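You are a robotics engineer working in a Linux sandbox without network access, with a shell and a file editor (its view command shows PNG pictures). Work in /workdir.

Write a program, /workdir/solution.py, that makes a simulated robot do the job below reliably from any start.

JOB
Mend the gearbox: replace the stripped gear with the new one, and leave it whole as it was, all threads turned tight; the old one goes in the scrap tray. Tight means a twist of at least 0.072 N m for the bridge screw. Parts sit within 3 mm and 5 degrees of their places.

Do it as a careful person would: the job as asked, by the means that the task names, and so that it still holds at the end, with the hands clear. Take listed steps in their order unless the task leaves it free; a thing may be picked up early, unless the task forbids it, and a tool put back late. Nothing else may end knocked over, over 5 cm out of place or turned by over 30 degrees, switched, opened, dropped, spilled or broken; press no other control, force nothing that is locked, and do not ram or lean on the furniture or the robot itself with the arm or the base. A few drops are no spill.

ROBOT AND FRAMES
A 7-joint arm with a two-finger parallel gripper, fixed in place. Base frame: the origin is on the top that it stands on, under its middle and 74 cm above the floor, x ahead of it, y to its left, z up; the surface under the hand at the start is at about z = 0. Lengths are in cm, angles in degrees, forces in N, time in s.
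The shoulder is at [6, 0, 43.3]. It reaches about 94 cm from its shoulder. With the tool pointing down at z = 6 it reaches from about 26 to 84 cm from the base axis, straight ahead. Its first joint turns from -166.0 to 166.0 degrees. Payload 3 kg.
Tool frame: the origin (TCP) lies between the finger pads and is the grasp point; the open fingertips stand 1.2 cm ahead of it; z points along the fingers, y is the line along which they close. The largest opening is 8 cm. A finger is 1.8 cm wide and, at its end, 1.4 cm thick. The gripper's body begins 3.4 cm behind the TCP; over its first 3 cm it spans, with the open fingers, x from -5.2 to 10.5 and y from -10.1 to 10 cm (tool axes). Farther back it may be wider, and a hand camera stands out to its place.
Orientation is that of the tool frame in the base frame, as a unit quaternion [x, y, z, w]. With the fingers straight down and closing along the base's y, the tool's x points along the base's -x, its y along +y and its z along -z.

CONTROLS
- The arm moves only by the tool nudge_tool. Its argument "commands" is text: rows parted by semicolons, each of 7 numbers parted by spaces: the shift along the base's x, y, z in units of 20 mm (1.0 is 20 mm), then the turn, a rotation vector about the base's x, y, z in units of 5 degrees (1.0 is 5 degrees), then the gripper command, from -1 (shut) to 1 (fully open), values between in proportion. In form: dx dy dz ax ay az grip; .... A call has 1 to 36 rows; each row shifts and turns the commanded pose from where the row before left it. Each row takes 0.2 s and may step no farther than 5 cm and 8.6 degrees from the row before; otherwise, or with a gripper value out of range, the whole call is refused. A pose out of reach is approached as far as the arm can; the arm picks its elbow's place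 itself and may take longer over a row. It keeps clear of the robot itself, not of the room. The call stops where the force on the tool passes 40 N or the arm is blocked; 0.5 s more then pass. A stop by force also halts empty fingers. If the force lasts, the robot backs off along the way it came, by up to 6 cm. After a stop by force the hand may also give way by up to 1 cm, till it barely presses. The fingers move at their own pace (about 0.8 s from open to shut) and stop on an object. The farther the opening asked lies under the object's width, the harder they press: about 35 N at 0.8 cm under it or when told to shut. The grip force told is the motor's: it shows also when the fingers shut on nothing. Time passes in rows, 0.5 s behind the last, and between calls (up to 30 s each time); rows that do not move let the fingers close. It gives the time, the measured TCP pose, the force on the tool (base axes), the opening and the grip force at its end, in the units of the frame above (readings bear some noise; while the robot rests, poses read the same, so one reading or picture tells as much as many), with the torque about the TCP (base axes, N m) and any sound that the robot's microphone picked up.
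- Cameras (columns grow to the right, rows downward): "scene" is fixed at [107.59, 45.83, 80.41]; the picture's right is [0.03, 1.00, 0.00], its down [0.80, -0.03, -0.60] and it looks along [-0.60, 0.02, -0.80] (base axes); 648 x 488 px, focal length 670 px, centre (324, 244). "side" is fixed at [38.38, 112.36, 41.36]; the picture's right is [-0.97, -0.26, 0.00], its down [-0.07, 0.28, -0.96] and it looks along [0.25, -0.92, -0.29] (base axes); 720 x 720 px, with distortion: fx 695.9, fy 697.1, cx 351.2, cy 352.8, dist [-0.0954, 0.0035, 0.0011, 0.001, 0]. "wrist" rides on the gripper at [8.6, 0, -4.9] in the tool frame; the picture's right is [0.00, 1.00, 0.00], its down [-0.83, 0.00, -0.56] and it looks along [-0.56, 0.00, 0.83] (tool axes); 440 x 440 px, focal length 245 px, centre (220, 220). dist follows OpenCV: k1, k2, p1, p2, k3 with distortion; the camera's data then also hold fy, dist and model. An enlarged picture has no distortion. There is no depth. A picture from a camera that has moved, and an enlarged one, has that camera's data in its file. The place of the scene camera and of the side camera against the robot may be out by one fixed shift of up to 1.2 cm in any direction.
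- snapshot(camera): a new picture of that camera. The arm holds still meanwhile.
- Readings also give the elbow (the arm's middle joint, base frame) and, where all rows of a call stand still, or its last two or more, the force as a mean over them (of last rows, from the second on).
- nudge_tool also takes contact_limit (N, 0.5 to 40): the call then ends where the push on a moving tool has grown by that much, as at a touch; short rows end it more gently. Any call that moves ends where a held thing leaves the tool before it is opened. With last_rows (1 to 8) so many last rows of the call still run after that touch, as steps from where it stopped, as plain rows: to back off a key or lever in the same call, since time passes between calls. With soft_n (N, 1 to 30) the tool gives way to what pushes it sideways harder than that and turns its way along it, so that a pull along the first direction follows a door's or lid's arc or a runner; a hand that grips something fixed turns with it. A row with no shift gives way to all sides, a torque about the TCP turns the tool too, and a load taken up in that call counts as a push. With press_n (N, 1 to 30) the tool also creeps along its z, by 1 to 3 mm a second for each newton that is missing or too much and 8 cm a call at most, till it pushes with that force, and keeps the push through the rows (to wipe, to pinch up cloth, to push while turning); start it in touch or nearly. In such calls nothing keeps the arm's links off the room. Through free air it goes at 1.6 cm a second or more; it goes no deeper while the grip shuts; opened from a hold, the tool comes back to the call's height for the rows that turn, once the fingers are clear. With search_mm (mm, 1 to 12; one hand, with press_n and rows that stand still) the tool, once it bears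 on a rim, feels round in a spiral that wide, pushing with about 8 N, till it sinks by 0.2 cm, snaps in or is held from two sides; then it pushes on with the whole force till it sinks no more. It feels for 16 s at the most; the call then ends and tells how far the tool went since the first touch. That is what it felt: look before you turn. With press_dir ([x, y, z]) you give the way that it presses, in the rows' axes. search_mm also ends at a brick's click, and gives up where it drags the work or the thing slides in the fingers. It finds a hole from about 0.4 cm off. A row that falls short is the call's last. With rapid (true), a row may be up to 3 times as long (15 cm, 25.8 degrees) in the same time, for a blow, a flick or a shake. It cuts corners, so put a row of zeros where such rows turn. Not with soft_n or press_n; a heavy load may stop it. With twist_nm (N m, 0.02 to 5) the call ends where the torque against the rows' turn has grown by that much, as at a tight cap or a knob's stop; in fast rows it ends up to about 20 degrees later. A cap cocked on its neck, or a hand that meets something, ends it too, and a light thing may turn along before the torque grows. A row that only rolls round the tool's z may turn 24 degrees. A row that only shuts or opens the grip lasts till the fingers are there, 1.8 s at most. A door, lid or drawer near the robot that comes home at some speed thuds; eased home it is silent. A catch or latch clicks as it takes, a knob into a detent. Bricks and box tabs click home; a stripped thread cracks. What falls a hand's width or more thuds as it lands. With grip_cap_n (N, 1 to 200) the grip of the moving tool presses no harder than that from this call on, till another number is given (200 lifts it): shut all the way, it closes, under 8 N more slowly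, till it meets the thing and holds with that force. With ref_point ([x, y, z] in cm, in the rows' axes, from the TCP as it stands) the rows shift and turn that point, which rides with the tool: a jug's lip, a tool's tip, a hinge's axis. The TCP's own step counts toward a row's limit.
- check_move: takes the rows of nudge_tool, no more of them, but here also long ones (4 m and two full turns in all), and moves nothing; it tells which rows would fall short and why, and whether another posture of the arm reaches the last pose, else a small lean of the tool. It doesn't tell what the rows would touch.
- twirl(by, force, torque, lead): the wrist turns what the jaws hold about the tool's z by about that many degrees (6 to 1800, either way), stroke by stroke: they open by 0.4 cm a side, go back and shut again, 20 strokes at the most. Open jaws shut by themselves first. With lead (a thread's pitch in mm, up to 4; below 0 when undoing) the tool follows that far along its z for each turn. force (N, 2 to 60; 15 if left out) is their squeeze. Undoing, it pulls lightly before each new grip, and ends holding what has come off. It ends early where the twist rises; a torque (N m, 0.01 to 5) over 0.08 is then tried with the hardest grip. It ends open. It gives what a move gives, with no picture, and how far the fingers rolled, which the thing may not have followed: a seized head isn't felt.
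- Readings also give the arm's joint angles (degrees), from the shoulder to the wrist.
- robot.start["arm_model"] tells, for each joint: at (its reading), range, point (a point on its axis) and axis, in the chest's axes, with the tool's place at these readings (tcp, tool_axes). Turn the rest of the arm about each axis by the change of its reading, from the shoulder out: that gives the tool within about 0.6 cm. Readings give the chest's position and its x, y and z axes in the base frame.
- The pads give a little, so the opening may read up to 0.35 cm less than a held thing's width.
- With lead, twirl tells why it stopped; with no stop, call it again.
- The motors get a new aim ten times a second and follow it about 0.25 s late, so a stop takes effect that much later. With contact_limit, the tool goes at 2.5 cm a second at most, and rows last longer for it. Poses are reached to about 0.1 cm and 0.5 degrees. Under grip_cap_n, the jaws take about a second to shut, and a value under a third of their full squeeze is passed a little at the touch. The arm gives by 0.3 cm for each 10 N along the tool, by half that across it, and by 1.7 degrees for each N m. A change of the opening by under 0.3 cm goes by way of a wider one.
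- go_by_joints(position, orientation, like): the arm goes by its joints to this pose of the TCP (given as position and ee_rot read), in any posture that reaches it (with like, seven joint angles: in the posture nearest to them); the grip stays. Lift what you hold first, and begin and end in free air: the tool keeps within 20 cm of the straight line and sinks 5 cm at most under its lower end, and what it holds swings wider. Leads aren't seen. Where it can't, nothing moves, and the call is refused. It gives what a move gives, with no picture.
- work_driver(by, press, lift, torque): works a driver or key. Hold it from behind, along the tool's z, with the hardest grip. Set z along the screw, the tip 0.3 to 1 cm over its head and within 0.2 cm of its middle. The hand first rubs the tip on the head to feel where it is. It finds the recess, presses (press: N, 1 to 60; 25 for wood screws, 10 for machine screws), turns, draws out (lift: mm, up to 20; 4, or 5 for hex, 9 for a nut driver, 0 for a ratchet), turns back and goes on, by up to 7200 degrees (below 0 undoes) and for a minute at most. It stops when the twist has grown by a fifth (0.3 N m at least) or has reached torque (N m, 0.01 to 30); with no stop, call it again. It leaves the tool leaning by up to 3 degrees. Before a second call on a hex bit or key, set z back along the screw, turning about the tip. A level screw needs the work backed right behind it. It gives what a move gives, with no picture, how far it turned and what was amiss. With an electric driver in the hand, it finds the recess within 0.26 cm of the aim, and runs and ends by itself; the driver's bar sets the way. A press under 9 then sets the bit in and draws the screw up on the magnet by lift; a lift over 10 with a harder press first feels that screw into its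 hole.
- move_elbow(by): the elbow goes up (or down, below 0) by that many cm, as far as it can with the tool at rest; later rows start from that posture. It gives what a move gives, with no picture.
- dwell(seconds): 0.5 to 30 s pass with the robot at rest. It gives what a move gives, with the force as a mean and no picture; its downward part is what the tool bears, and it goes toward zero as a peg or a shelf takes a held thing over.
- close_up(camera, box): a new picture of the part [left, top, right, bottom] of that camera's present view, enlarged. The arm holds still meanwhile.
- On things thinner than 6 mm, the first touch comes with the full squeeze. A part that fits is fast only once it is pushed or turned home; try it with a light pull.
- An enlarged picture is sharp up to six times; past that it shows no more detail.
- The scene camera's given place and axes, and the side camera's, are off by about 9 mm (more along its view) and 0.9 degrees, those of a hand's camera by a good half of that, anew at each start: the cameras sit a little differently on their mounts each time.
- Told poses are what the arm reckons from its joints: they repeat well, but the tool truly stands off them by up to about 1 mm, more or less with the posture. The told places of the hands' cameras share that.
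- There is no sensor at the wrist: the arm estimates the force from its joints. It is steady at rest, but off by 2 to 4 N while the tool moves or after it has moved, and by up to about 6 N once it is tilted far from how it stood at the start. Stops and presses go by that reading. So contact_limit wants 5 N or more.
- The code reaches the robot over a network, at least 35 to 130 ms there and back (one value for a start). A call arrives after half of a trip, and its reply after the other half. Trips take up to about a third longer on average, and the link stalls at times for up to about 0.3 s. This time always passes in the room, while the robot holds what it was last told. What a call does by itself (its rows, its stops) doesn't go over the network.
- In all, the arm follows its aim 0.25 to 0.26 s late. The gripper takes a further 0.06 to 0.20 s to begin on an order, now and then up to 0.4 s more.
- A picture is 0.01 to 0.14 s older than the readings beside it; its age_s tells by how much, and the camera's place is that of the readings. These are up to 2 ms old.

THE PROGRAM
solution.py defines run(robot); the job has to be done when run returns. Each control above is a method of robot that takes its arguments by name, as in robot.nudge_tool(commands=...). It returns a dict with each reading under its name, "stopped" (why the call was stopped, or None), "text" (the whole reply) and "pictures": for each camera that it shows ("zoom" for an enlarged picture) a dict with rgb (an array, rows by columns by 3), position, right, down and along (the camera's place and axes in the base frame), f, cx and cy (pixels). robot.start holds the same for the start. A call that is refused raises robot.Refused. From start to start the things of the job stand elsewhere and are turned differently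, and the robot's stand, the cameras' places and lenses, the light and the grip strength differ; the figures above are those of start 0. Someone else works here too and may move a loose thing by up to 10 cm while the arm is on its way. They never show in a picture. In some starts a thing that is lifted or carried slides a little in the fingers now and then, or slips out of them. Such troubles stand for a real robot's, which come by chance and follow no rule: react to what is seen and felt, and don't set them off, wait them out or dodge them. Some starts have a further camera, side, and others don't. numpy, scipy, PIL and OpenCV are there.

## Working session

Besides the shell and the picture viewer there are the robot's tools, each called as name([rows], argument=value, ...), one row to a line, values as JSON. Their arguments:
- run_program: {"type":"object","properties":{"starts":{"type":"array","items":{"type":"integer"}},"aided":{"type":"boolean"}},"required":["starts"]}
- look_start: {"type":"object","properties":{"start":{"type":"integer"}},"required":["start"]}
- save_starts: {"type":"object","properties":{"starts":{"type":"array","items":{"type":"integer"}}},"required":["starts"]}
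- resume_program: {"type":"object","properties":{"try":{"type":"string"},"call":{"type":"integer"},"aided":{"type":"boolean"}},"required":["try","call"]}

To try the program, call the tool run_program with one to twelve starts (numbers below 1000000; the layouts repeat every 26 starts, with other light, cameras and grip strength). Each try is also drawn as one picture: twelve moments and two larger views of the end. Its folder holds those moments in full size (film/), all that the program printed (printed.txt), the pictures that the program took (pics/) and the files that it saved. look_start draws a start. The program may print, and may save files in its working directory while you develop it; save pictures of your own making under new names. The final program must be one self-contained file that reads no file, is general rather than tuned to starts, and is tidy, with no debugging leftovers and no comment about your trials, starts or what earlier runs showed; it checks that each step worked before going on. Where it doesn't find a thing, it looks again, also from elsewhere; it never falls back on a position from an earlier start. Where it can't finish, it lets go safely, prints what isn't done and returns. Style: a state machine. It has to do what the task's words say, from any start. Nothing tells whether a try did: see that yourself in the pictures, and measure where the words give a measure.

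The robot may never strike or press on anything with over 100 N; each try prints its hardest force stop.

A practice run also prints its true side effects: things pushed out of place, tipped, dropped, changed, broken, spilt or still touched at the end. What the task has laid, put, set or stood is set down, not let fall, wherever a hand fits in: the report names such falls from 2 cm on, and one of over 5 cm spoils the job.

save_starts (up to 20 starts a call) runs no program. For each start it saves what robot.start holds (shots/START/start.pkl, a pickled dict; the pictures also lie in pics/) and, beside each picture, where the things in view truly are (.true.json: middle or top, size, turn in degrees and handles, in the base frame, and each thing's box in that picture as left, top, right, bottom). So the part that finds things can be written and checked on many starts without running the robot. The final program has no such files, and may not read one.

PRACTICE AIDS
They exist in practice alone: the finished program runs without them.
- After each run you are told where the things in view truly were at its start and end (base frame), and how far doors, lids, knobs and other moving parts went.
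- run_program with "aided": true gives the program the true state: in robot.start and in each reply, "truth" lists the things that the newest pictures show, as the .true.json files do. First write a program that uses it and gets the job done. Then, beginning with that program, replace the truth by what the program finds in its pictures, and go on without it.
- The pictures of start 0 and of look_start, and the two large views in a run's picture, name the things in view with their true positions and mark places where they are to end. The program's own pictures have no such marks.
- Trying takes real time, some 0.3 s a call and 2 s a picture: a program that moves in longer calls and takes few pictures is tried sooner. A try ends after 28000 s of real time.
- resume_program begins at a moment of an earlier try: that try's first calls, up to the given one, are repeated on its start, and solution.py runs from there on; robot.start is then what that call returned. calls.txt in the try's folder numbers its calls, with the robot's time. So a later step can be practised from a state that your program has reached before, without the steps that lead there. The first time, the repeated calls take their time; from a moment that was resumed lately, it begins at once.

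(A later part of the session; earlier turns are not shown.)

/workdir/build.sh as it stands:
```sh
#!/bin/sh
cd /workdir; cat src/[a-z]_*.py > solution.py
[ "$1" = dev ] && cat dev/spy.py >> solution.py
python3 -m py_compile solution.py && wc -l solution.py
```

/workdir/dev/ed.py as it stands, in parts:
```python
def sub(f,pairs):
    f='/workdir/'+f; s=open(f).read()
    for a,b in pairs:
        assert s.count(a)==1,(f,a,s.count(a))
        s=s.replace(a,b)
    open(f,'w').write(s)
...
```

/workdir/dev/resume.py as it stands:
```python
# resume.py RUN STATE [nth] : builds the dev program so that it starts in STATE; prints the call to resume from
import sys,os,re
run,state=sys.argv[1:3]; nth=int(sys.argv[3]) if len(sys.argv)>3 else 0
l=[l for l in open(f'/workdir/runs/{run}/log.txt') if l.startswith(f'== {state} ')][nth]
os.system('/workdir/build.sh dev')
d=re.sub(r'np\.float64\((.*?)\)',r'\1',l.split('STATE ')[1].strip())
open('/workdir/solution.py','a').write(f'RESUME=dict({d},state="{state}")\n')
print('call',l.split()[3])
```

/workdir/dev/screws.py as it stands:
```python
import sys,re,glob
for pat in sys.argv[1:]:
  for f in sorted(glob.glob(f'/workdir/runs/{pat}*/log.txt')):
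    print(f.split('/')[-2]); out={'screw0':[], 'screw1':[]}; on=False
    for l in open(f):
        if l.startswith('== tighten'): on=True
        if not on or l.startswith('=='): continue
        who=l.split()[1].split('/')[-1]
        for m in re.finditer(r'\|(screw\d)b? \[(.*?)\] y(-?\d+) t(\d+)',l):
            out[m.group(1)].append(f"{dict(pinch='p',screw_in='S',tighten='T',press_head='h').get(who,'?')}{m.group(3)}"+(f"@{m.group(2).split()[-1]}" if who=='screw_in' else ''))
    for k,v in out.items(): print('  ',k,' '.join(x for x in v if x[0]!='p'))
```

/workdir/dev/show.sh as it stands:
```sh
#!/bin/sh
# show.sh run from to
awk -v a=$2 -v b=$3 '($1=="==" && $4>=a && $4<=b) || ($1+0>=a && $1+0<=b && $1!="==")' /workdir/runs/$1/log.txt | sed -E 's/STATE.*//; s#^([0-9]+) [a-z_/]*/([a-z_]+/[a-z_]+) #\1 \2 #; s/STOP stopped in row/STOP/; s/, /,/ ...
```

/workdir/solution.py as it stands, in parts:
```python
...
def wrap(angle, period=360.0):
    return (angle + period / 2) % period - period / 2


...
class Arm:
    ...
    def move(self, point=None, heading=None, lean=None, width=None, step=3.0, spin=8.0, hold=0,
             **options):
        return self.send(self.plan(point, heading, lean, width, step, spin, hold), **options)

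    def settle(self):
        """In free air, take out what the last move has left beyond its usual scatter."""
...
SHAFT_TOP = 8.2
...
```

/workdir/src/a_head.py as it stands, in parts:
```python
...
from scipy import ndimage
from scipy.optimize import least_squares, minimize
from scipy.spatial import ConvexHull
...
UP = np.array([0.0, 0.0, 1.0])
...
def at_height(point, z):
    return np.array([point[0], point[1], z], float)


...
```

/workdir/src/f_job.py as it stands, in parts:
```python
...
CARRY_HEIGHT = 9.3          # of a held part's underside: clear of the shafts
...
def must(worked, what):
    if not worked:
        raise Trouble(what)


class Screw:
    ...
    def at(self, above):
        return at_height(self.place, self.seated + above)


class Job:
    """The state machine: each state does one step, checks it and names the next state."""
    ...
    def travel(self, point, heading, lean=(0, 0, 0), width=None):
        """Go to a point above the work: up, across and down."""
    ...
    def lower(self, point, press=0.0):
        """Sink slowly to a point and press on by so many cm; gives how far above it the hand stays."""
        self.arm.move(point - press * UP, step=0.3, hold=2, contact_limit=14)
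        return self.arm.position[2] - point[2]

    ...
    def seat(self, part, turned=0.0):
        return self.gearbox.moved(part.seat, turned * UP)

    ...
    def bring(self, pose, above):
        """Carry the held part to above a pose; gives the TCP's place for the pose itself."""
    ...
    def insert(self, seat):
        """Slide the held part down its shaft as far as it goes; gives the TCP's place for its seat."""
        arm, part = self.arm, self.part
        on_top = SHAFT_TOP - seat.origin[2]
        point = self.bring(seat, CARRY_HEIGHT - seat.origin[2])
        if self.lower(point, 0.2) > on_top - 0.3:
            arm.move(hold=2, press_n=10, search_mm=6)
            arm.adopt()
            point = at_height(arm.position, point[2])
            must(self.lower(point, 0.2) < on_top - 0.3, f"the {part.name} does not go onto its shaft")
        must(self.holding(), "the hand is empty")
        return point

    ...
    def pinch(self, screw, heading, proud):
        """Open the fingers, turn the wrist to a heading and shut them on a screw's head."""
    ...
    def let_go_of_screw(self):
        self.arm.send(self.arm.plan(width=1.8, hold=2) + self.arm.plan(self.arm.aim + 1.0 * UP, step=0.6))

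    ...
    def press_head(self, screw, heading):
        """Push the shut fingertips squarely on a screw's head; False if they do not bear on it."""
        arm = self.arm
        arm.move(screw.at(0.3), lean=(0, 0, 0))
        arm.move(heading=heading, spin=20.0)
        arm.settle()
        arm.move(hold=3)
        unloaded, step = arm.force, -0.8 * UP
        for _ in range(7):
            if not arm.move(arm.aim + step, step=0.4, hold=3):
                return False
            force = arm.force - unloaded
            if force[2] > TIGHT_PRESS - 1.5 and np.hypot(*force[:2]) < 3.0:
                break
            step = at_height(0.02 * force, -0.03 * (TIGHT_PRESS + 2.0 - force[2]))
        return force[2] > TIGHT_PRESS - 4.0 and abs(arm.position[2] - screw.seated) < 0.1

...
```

View /workdir/runs/039_start22/film.png

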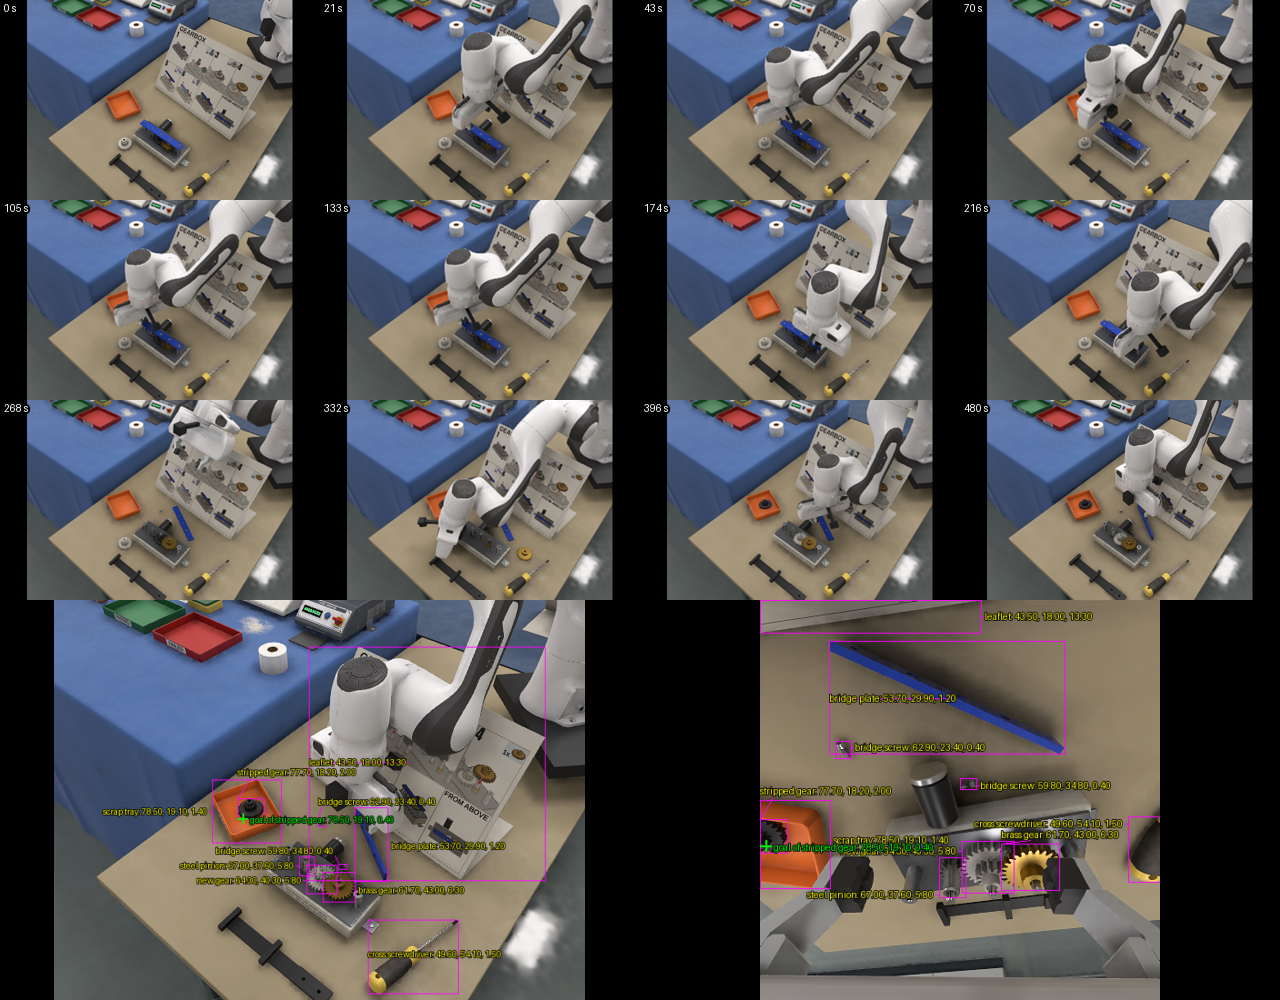

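```bash
cd /workdir && dev/show.sh 039_start22 76 90 330; echo; dev/show.sh 039_start22 148 163 330
```

```text
76 survey/overlook t245 p[7.97,0.02,33.95] h46 e65 j-24,35 o8.0 F[-1,-2,-1]
77 overlook/swing t247 p[1.88,10.24,36.06] h35 e74 j-5,6 o8.0 F[-3,1,-2]
78 overlook/look close_up
79 travel/swing t250 p[0.02,0.05,25.99] h-45 e63 j-1,39 o8.0 F[-2,0,0]
80 pick/travel t252 p[-0.03,-0.04,10.72] h-45 e55 j-2,55 o3.99 F[-2,-1,0]
81 pick/lower t255 p[-0.01,-0.04,8.71] h-45 e53 j-2,58 o3.99 F[-2,-2,-2]
82 pick/grasp t257 p[-0.01,-0.04,8.72] h-45 e53 j-2,58 o2.35 F[-3,-2,-2] |bridge [0.0,0.0,7.7] y135 t0
83 fetch/pick t258 p[-0.06,-0.07,9.82] h-45 e54 j-2,56 o2.35 F[-2,-1,-2] |bridge [-0.1,-0.0,8.8] y135 t0 in[-0.01,0.04,1.02] |screw0 [-7.9,0.1,8.7] y128 t0 |screw1 [7.9,-0.1,8.7] y-158 t0
84 bring/travel t260 p[-7.82,7.36,10.65] h-1 e59 j-9,48 o0.0 F[-3,-2,-2] STOP 9: the held thing left the tool; the commanded pose is  |bridge [-0.2,14.0,0.3] y103 t180 in[-10.23,-0.51,10.24] |screw0 [-10.9,13.0,0.4] y136 t77
85 free_hand/release t263 p[-7.65,7.27,10.66] h-1 e59 j-9,48 o3.59 F[-1,-2,0]
86 free_hand t264 p[-7.58,7.3,12.96] h-1 e60 j-9,45 o4.41 F[-3,-3,1]
== remove_bridge call 86 t 264.4 
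87 survey/overlook t266 p[-7.58,7.33,34.02] h-1 e69 j-12,24 o8.0 F[-5,-1,1]
88 overlook/swing t268 p[1.89,10.21,36.0] h35 e74 j-6,7 o8.0 F[-2,2,-1]
89 overlook/look close_up
== remove_brass_gear call 89 t 268.3 
90 overlook/look close_up

148 fit_gear/lower t379 p[3.83,-0.08,7.35] h-45 e52 j-13,60 o2.9 F[-7,-4,9] |brass [3.8,-0.0,6.3] y135 t0
== fit_bridge call 148 t 379.2 
149 survey/overlook t382 p[3.83,-0.01,33.89] h-45 e65 j-18,34 o8.0 F[-3,-1,-1]
150 overlook/swing t385 p[1.86,10.26,35.95] h35 e74 j-7,7 o8.0 F[-3,2,-2]
151 overlook/look close_up
152 travel/swing t390 p[-1.59,8.75,26.02] h-148 e68 j-0,26 o8.0 F[-3,-1,-1]
153 inspect/travel t391 p[-1.59,8.84,13.99] h-148 e63 j-1,39 o8.0 F[-2,-2,0]
154 inspect/look close_up
155 pick/travel t396 p[-0.29,14.13,3.4] h103 e58 j16,50 o3.99 F[-2,1,0]
156 travel/settle t396 p[-0.23,14.05,3.34] h103 e58 j16,50 o3.99 F[-5,0,0]
157 pick/lower t399 p[-0.28,14.07,1.35] h103 e56 j15,53 o3.99 F[-2,0,0] |leaflet [-1.0,30.5,13.3] y129 t0
158 pick/grasp t401 p[-0.29,14.06,1.4] h103 e56 j15,53 o2.35 F[-3,0,1]
159 fetch/pick t402 p[-0.3,14.07,1.99] h103 e56 j15,52 o2.35 F[-3,-1,-2] |bridge [-0.2,14.0,0.9] y103 t180 in[0.09,-0.03,1.09] |leaflet [-0.9,30.5,13.3] y129 t0
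160 bring/travel t404 p[-0.09,4.69,10.72] h124 e58 j13,49 o0.0 F[-1,0,0] STOP 10: the held thing left the tool; the commanded pose is |bridge [0.2,14.9,1.2] y100 t90 in[-1.67,-9.97,9.62]
161 free_hand/release t406 p[-0.09,4.72,10.71] h124 e58 j13,49 o3.59 F[-1,0,0]
162 free_hand t408 p[-0.04,4.72,12.92] h124 e59 j13,46 o4.41 F[-4,-2,-1]
== fit_bridge call 162 t 408.3 
163 survey/overlook t410 p[-0.09,4.75,34.0] h124 e68 j16,26 o8.0 F[-3,0,-2]
```

```bash
cd /workdir && dev/show.sh 039_start16 90 100 260; echo; dev/show.sh 039_start16 168 174 260;  echo; dev/show.sh 039_start16 279 286 200; echo; dev/show.sh 039_start7 121 131 260; echo; dev/show.sh 039_start7 155 163 260; echo;  dev/show.sh 039_start18 146 152 500
```

```text
90 overlook/look close_up
91 travel/swing t277 p[3.8,0.0,26.01] h-45 e67 j-0,29 o7.98 F[-1,1,2] |screw0 [-9.7,9.1,0.8] y-143 t0
92 pick/travel t279 p[3.78,0.01,9.53] h-45 e59 j-2,48 o3.75 F[0,1,2]
93 pick/lower t281 p[3.79,-0.04,7.43] h-45 e57 j-0,50 o3.75 F[0,2,2]
94 pick/grasp t283 p[3.79,-0.02,7.43] h-45 e57 j-0,50 o2.16 F[-1,1,2]
95 fetch/pick t286 p[3.79,-0.01,10.62] h-45 e59 j-1,46 o0.0 F[0,2,0]
96 bring/travel t286 p[3.78,-0.01,10.61] h-45 e59 j-1,46 o0.0 F[-2,3,0] STOP 1: the held thing left the tool; the commanded pose is 
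97 free_hand/release t289 p[3.78,-0.02,10.62] h-45 e59 j-1,46 o3.4 F[-2,2,1]
98 free_hand t290 p[3.78,0.04,12.99] h-45 e61 j-1,43 o4.21 F[-1,0,-1]
== remove_brass_gear call 98 t 290.4 
99 survey/overlook t292 p[3.84,0.07,33.99] h-45 e69 j-3,22 o8.0 F[-1,2,0]
100 overlook/swing t295 p[1.22,10.35,35.98] h38 e75 j3,-2 o8.0 F[-1,2,4]

168 insert/lower t417 p[3.75,0.02,7.51] h-43 e56 j-16,52 o2.16 F[2,0,3] |brass [3.8,-0.0,6.3] y-43 t0 in[-0.01,-0.03,1.21]
169 fit_gear/release t419 p[3.81,0.06,7.5] h-43 e56 j-16,52 o2.85 F[0,1,1]
170 fit_gear/lower t420 p[3.82,0.08,7.34] h-43 e56 j-16,52 o2.88 F[2,2,0] STOP 3: the force on the tool passed its limit at 40 N (the 
== fit_bridge call 170 t 420.1 
171 survey/overlook t423 p[3.78,0.09,34.01] h-43 e69 j-25,25 o7.98 F[1,1,-1]
172 overlook/swing t426 p[1.26,10.32,35.98] h39 e75 j1,-2 o7.98 F[-2,2,2]
173 overlook/look close_up
174 travel/swing t431 p[-19.86,3.01,25.96] h-159 e65 j1,33 o7.98 F[-1,3,2]

279 tighten/press_head t724 p[7.93,0.02,9.9] h-55 e58 j-16,49 o0.0 F[0,2,2]
280 tighten/press_head t725 p[7.91,0.02,9.92] h-55 e58 j-16,49 o0.0 F[-1,2,2]
281 tighten/press_head t727 p[7.91,0.02,9.92] h-55 e58 j-16,49 o0.0 F[-2,1,2]
282 tighten/press_head t728 p[7.93,0.07,9.64] h-55 e58 j-16,49 o0.0 F[1,2,1] STOP 3: the force on the tool passed its limit at 40 N (the 
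283 tighten_screws/tighten t728 p[7.94,0.06,10.05] h-55 e58 j-16,48 o0.0 F[0,2,0]
284 tighten/press_head t729 p[7.88,-0.02,9.92] h-55 e58 j-16,49 o0.0 F[0,2,-1]
285 tighten/press_head t730 p[7.88,-0.02,9.94] h-55 e58 j-16,49 o0.0 F[0,2,-1]
286 tighten/press_head t732 p[7.88,-0.02,9.93] h-55 e58 j-16,49 o0.0 F[0,2,-1]

121 spot/look close_up
122 travel/swing t336 p[-5.18,-2.74,26.0] h39 e64 j-7,36 o7.99 F[0,0,1]
123 inspect/travel t338 p[-5.2,-2.77,14.01] h39 e58 j-6,49 o7.99 F[1,-1,1]
124 inspect/look close_up
125 pick/travel t341 p[-5.74,-8.11,5.56] h44 e44 j-5,74 o3.17 F[1,-1,1] |new [-0.3,-8.1,1.6] y-75 t0
126 pick/lower t343 p[-5.73,-8.13,3.61] h44 e42 j-5,78 o3.17 F[2,0,0]
127 pick/grasp t346 p[-5.74,-8.12,3.61] h44 e42 j-5,78 o0.0 F[1,-1,0]
128 pick/grasp t347 p[-5.74,-8.12,3.61] h44 e42 j-5,78 o3.1 F[1,-1,0]
129 free_hand t350 p[-5.7,-8.07,12.92] h44 e50 j-7,64 o3.89 F[1,0,-1]
== fit_new_gear call 129 t 349.7 
130 survey/overlook t352 p[-5.73,-8.13,33.98] h44 e60 j-8,45 o7.99 F[1,0,0]
131 overlook/swing t355 p[0.37,10.41,35.99] h43 e74 j-6,5 o7.99 F[1,0,2]

155 pick/lower t399 p[15.02,6.9,2.2] h-142 e54 j4,57 o3.78 F[1,-1,0]
156 pick/grasp t401 p[15.02,6.9,2.19] h-142 e54 j4,57 o2.16 F[1,0,0]
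157 fetch/pick t402 p[14.99,6.88,2.65] h-142 e54 j4,56 o2.16 F[1,0,0] |brass [15.0,6.9,1.5] y128 t0 in[0.03,-0.01,1.15]
158 bring/travel t406 p[3.92,-0.04,11.49] h-50 e56 j-10,53 o2.16 F[1,-1,-2] |brass [3.8,-0.1,10.3] y-140 t0 in[0.07,-0.03,1.19]
159 insert/lower t409 p[3.88,-0.07,10.03] h-50 e55 j-10,55 o2.16 F[1,0,-2] STOP 9: the force on the tool changed by as much as was aske |brass [3.8,-0.1,8.9] y-140 t1 in[0.03,-0.0,1.13]
160 fit_gear/release t411 p[3.93,-0.05,10.1] h-50 e55 j-10,55 o2.88 F[1,0,0] |brass [3.8,-0.1,6.3] y-140 t0 in[0.06,-0.04,3.8]
161 fit_gear/lower t414 p[4.0,-0.05,7.3] h-50 e53 j-10,58 o2.84 F[1,-2,3]
== fit_bridge call 161 t 413.8 
162 survey/overlook t416 p[3.95,0.09,34.06] h-50 e66 j-14,32 o7.99 F[0,-1,-1]
163 overlook/swing t420 p[0.37,10.39,36.07] h43 e74 j-6,5 o7.99 F[2,0,1]

146 bring/travel t381 p[3.82,-0.0,11.33] h-44 e56 j-9,53 o2.15 F[-3,2,-3] |brass [3.9,-0.0,10.2] y136 t0 in[-0.04,-0.04,1.13]
147 travel/settle t382 p[3.92,-0.06,11.46] h-44 e56 j-9,53 o2.15 F[-3,2,-3] |brass [3.9,-0.1,10.4] y136 t0 in[-0.01,-0.05,1.06]
148 insert/lower t384 p[3.88,-0.03,10.09] h-44 e55 j-9,54 o2.15 F[-4,0,-1] STOP 9: the force on the tool changed by as much as was aske |brass [3.9,-0.0,9.0] y136 t0 in[0.01,-0.01,1.09]
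149 fit_gear/insert t388 p[3.84,0.03,7.43] h-44 e53 j-8,58 o2.15 F[-2,-1,3] STOP 3: it sank and bears again,or is held from two sides;  TEXT topped in row 3: it sank and bears again,or is held from two sides; the commanded pose is now the measured one |brass [3.8,0.0,6.3] y136 t0 in[0.05,0.0,1.13]
150 insert/lower t389 p[3.84,0.03,7.43] h-44 e53 j-8,58 o2.15 F[-3,-2,3] |brass [3.9,-0.0,6.3] y136 t0 in[-0.02,-0.07,1.13]
151 fit_gear/release t391 p[3.83,0.04,7.43] h-44 e53 j-8,58 o2.85 F[-2,-1,1]
152 fit_gear/lower t392 p[3.84,-0.02,7.29] h-44 e53 j-8,58 o2.89 F[-6,-3,6]
== fit_bridge call 152 t 392.5 
```

```bash
cd /workdir && cat dev/ed.py && python3 - <<'E'
import sys; sys.path.insert(0,'dev')
from ed import *
sub('src/f_job.py',[
("""        on_top = SHAFT_TOP - seat.origin[2]
        point = self.bring(seat, CARRY_HEIGHT - seat.origin[2])
        if self.lower(point, 0.2) > on_top - 0.3:""","""        caught = max(0.25, SHAFT_TOP - 1.2 - seat.origin[2])
        point = self.bring(seat, CARRY_HEIGHT - seat.origin[2])
        if self.lower(point, 0.2) > caught:"""),
("must(self.lower(point, 0.2) < on_top - 0.3,","must(self.lower(point, 0.2) < caught,"),
("if not arm.move(arm.aim + step, step=0.4, hold=3):","if not arm.move(arm.aim + step, step=0.2, hold=3):"),
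])
sub('src/a_head.py',[("least_squares, minimize","least_squares")])
E
python3 dev/screws.py 039_start1 039_start4 039_start7; python3 dev/resume.py 036_start3 finish; cat >> solution.py <<'E'

def _exp(self):
    global TIGHT_PRESS
    arm=self.arm
    def yaws():
        arm.move(at_height(arm.aim,12.5),width=4.0); 
        r=self.robot.snapshot(camera='wrist')
        return [(round(t['yaw']),round(t['centre'][2],2)) for t in r['truth'] if t['name']=='bridge screw' and np.linalg.norm((t['centre']-screw.place)[:2])<1]
    for screw in self.screws:
        self.travel(screw.at(1.0), screw.low + 175, width=0.0)
        print('final',yaws())
        self.travel(screw.at(1.0), screw.low + 100, width=1.8)
        self.pinch(screw, screw.low+100, 0.0)
        for i in range(6):
            arm.move(heading=arm.heading+5,hold=3); print('  undo',round(arm.heading),arm.reply['moment'])
        arm.move(heading=arm.heading+30)
        self.let_go_of_screw()
        print('loosened',yaws())
        for press in (6,10,15,20,26,33,33):
            TIGHT_PRESS=press
            self.travel(screw.at(1.0), screw.low + 175, width=0.0)
            arm.move(screw.at(0.3)); arm.settle(); arm.move(hold=3); f0=arm.force; m0=arm.reply['moment'][2]
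            step=-0.4*UP
            for _ in range(8):
                arm.move(arm.aim+step,step=0.2,hold=3); f=arm.force-f0
                if f[2]>press-1: break
                step=at_height(0.02*f,-0.03*(press+1-f[2]))
            ms=[]
            for i in range(4):
                arm.move(heading=arm.heading-22,spin=5.0); ms.append(round(arm.reply['moment'][2]-m0,3))
            arm.move(at_height(arm.aim, screw.seated + 0.4), step=0.8)
            print(press,np.round(f,1),ms,yaws())
    return None
Job.finish=_exp
E
```

```text
def sub(f,pairs):
    f='/workdir/'+f; s=open(f).read()
    for a,b in pairs:
        assert s.count(a)==1,(f,a,s.count(a))
        s=s.replace(a,b)
    open(f,'w').write(s)
def between(f,a,b,new):
    f='/workdir/'+f; s=open(f).read(); i=s.index(a); j=s.index(b,i) if b else len(s); open(f,'w').write(s[:i]+new+s[j:])
039_start1
   screw0 S-85@8.0 S0@8.0 S89@7.9 S172@7.9 S-107@7.8 S-24@7.7 S57@7.7 S180@7.6 S174@7.6 S173@7.6 S172@7.6 T169 T168 T166
   screw1 ?-154 S-70@8.0 S15@8.0 S100@7.9 S-175@7.9 S-80@7.8 S10@7.7 S97@7.7 S-162@7.6 S-168@7.6 T-172 T-173 T-175
039_start10
   screw0 S-159@8.0 S-80@8.0 S1@7.9 S83@7.9 S163@7.8 S-116@7.7 S-37@7.7 S91@7.6 S90@7.6 T89 T88 T87
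   screw1 S-154@8.0 S-73@8.0 S8@7.9 S89@7.9 S170@7.8 S-112@7.7 S-30@7.7 S97@7.6 S96@7.6 T95 T94 T93
039_start13
   screw0 ?-152 S-72@8.0 S10@8.0 S91@7.9 S172@7.9 S-108@7.8 S-29@7.7 S52@7.7 S-176@7.6 S-177@7.6 T-179 T180 T179
   screw1 S-64@8.0 S20@8.0 S102@7.9 S-177@7.9 S-97@7.8 S-17@7.7 S63@7.7 S-164@7.6 S-167@7.6 T-169 T-171 T-173
039_start16
   screw0 S-143@8.0 S-61@8.0 S15@7.9 S99@7.9 S180@7.8 S-96@7.7 S-16@7.7 S112@7.6 S108@7.6 h109 T107 T105 T104
   screw1 S-68@8.0 S16@8.0 S99@7.9 S180@7.9 S-100@7.8 S-22@7.7 S60@7.7 S-173@7.6 S-175@7.6 ?-174 T-176 T-178 h-177 T-179
039_start18
   screw0 ?149 S-130@8.0 S-45@8.0 S37@7.9 S118@7.9 S-163@7.8 S-83@7.7 S-3@7.7 S127@7.6 S121@7.6 T120 T118 T119 T117
   screw1 ?-145 S-64@8.0 S19@8.0 S101@7.9 S-178@7.9 S-97@7.8 S-18@7.7 S62@7.7 S-171@7.6 S-172@7.6 T-174 T-175 T-176
039_start4
   screw0 S-63@8.0 S16@8.0 S97@7.9 S179@7.9 S-101@7.8 S-21@7.7 S57@7.7 S-172@7.6 S-174@7.6 h-173 T-175 T-176 T-177
   screw1 S-150@8.0 S-67@8.0 S15@7.9 S95@7.9 S176@7.8 S-105@7.7 S-25@7.7 S110@7.6 S104@7.6 T102 T101 T100
039_start7
   screw0 S-72@8.0 S11@8.0 S95@7.9 S178@7.9 S-102@7.8 S-20@7.7 S60@7.7 S-174@7.6 S-175@7.6 T-177 T-178 T-179
   screw1 ?120 S-157@8.0 S-74@8.0 S6@7.9 S88@7.9 S168@7.8 S-111@7.7 S-28@7.7 S106@7.6 S100@7.6 T98 T96 T95
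1224 solution.py
call 298
```

resume_program(try="036_start3", call=298, aided=true)

```text
start 3: the program ran to its end; ended at 1137 s after 235 calls; force stops 1, the hardest at 40 N; side effects: none; picture: runs/040_start3/film.png
truly, at the start (base frame, cm): steel pinion middle [45.8, 37.6, 5.8], turned 135.0 degrees; new gear middle [66.1, 35.8, 1.6], turned -7.0 degrees; brass gear middle [40.4, 43.0, 6.3], turned 135.0 degrees; bridge plate middle [43.1, 40.3, 7.7], turned 135.0 degrees; bridge screw middle [48.7, 34.7, 7.6], turned 135.0 degrees; bridge screw middle [37.5, 45.9, 7.6], turned 135.0 degrees; stripped gear middle [43.0, 40.1, 5.8], turned 135.0 degrees; scrap top [56.1, 20.4, 0.4], turned -3.0 degrees; leaflet middle [24.6, 20.1, 13.3], turned 134.0 degrees; scrap tray middle [56.1, 20.4, 1.4], turned -3.0 degrees; cross screwdriver middle [31.3, 51.3, 1.5], turned -135.0 degrees
truly, at the end (base frame, cm): steel pinion middle [45.8, 37.6, 5.8], turned -180.0 degrees; new gear middle [43.2, 40.3, 5.8], turned -95.0 degrees; brass gear middle [40.4, 43.0, 6.3], turned 158.0 degrees; bridge plate middle [43.1, 40.4, 7.7], turned 135.0 degrees; bridge screw middle [48.7, 34.7, 7.6], turned 179.0 degrees; bridge screw middle [37.5, 45.9, 7.6], turned 162.0 degrees; stripped gear middle [56.1, 20.1, 2.0], turned 136.0 degrees; scrap top [56.1, 20.4, 0.4], turned -3.0 degrees; cross screwdriver middle [31.3, 51.3, 1.5], turned -135.0 degrees; leaflet middle [24.6, 20.1, 13.3], turned 134.0 degrees; scrap tray middle [56.1, 20.4, 1.4], turned -3.0 degrees
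final [(-175, 7.6)]
  undo 229 [-0.01, 0.05, 0.1]
  undo 234 [-0.21, -0.01, 0.12]
  undo 239 [-0.15, -0.3, 0.13]
  undo 244 [0.03, -0.3, 0.25]
  undo 249 [-0.06, -0.14, 0.18]
  undo 254 [-0.21, 0.04, 0.19]
loosened [(-174, 7.6)]
6 [-0.4 -0.8  6.3] [-0.13, 0.07, 0.05, -0.23] [(-174, 7.6)]
10 [-2.  -2.   9.1] [-0.14, -0.03, 0.08, 0.04] [(-174, 7.6)]
15 [-1.7 -2.3 15. ] [-0.21, -0.23, -0.17, -0.28] [(-175, 7.6)]
20 [-0.4 -1.5 20.7] [-0.21, -0.14, -0.28, -0.22] [(-176, 7.6)]
26 [-1.8 -1.8 26.2] [-0.03, 0.12, 0.04, 0.03] [(-178, 7.6)]
33 [-3.5 -2.7 32. ] [0.07, 0.02, 0.11, 0.05] [(-180, 7.6)]
33 [-4.  -3.6 32.9] [-0.18, -0.24, -0.06, -0.2] [(178, 7.6)]
final [(169, 7.6)]
  undo 246 [-0.33, 0.12, 0.26]
  undo 251 [-0.27, -0.24, 0.13]
  undo 256 [-0.23, -0.04, 0.18]
  undo 261 [-0.29, -0.03, 0.33]
  undo 266 [-0.35, 0.03, 0.34]
  undo 271 [-0.01, 0.13, 0.28]
loosened [(170, 7.6)]
6 [-1.1 -2.6  7.8] [-0.2, 0.02, -0.13, 0.05] [(170, 7.6)]
10 [-0.4 -1.6 11. ] [-0.12, -0.05, -0.06, 0.04] [(170, 7.6)]
15 [ 0.4 -2.4 16.4] [0.01, -0.16, -0.04, -0.03] [(169, 7.6)]
20 [-2.6 -4.8 20.1] [0.16, 0.32, 0.22, -0.13] [(168, 7.6)]
26 [-1.8 -1.3 26.3] [-0.05, -0.06, 0.0, -0.07] [(166, 7.6)]
33 [-1.4 -2.8 34.2] [0.07, 0.0, -0.07, 0.08] [(164, 7.6)]
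33 [-0.6 -1.3 32.1] [-0.02, 0.18, -0.1, 0.14] [(162, 7.6)]
t 1136.5 calls 233
```

```bash
cd /workdir && python3 dev/resume.py 036_start3 finish; cat >> solution.py <<'E'

def _exp(self):
    arm=self.arm
    def yaws():
        arm.move(at_height(arm.aim,11.0),width=3.0); 
        r=self.robot.snapshot(camera='wrist')
        return [(round(t['yaw']),round(t['centre'][2],2)) for t in r['truth'] if t['name']=='bridge screw' and np.linalg.norm((t['centre']-screw.place)[:2])<1]
    for screw in self.screws:
        self.travel(screw.at(1.0), screw.low + 175, width=0.0)
        y0=yaws()[0][0]; print('final',y0)
        for k in range(12):
            self.travel(screw.at(1.0), screw.low , width=1.8)
            self.pinch(screw, screw.low, 0.0)
            arm.move(heading=arm.heading+130,spin=22.0)
            self.let_go_of_screw()
            y=yaws()[0][0]; print('loosened',wrap(y-y0))
            if wrap(y-y0)>60: break
        for press in (4,4,7,10,15,20,26,33,33):
            self.travel(screw.at(1.0), screw.low + 200, width=0.0)
            arm.move(screw.at(0.3)); arm.settle(); arm.move(hold=3); f0=arm.force
            step=-0.35*UP
            for _ in range(8):
                arm.move(arm.aim+step,step=0.2,hold=3); f=arm.force-f0
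                if f[2]>press-1: break
                step=at_height(0.02*f,-0.03*(press+1-f[2]))
            arm.move(heading=arm.heading-(130 if press<5 else 70),spin=5.0,hold=3); f2=arm.force-f0
            arm.move(at_height(arm.aim, screw.seated + 0.4), step=0.8)
            print(press,np.round(f[2],1),np.round(f2[2],1),wrap(yaws()[0][0]-y0))
    return None
Job.finish=_exp
E
```

```text
1224 solution.py
call 298
```

resume_program(try="036_start3", call=298, aided=true)

```text
start 3: the program ran to its end; ended at 1433 s after 339 calls; force stops 0; side effects: none; picture: runs/041_start3/film.png
truly, at the start (base frame, cm): steel pinion middle [45.8, 37.6, 5.8], turned 135.0 degrees; new gear middle [66.1, 35.8, 1.6], turned -7.0 degrees; brass gear middle [40.4, 43.0, 6.3], turned 135.0 degrees; bridge plate middle [43.1, 40.3, 7.7], turned 135.0 degrees; bridge screw middle [48.7, 34.7, 7.6], turned 135.0 degrees; bridge screw middle [37.5, 45.9, 7.6], turned 135.0 degrees; stripped gear middle [43.0, 40.1, 5.8], turned 135.0 degrees; scrap top [56.1, 20.4, 0.4], turned -3.0 degrees; leaflet middle [24.6, 20.1, 13.3], turned 134.0 degrees; scrap tray middle [56.1, 20.4, 1.4], turned -3.0 degrees; cross screwdriver middle [31.3, 51.3, 1.5], turned -135.0 degrees
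truly, at the end (base frame, cm): steel pinion middle [45.8, 37.6, 5.8], turned -180.0 degrees; new gear middle [43.2, 40.3, 5.8], turned -95.0 degrees; brass gear middle [40.4, 43.0, 6.3], turned 158.0 degrees; bridge plate middle [43.1, 40.3, 7.7], turned 135.0 degrees; bridge screw middle [48.7, 34.7, 7.6], turned -172.0 degrees; bridge screw middle [37.5, 45.9, 7.6], turned 169.0 degrees; stripped gear middle [56.1, 20.1, 2.0], turned 136.0 degrees; scrap top [56.1, 20.4, 0.4], turned -3.0 degrees; cross screwdriver middle [31.3, 51.3, 1.5], turned -135.0 degrees; leaflet middle [24.6, 20.1, 13.3], turned 134.0 degrees; scrap tray middle [56.1, 20.4, 1.4], turned -3.0 degrees
final -175
loosened 1.0
loosened 1.0
loosened 2.0
loosened 3.0
loosened 4.0
loosened 4.0
loosened 5.0
loosened 6.0
loosened 10.0
loosened 130.0
4 3.1 4.4 51.0
4 5.1 3.6 30.0
7 7.5 8.4 27.0
10 11.0 13.0 21.0
15 15.0 18.4 15.0
20 19.3 18.8 12.0
26 25.5 24.4 8.0
33 32.4 30.5 5.0
33 32.3 32.1 3.0
final 169
loosened 0.0
loosened 1.0
loosened 2.0
loosened 2.0
loosened 3.0
loosened 4.0
loosened 4.0
loosened 7.0
loosened 8.0
loosened 8.0
loosened 9.0
loosened 73.0
4 3.1 2.7 31.0
4 4.9 4.2 24.0
7 8.4 9.5 20.0
10 10.9 11.2 19.0
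15 16.3 17.4 13.0
20 19.4 20.4 10.0
26 26.6 27.2 5.0
33 33.1 34.8 2.0
33 34.6 33.4 0.0
t 1432.3 calls 337
```

```bash
cd /workdir && ./build.sh dev
```

```text
1224 solution.py
```

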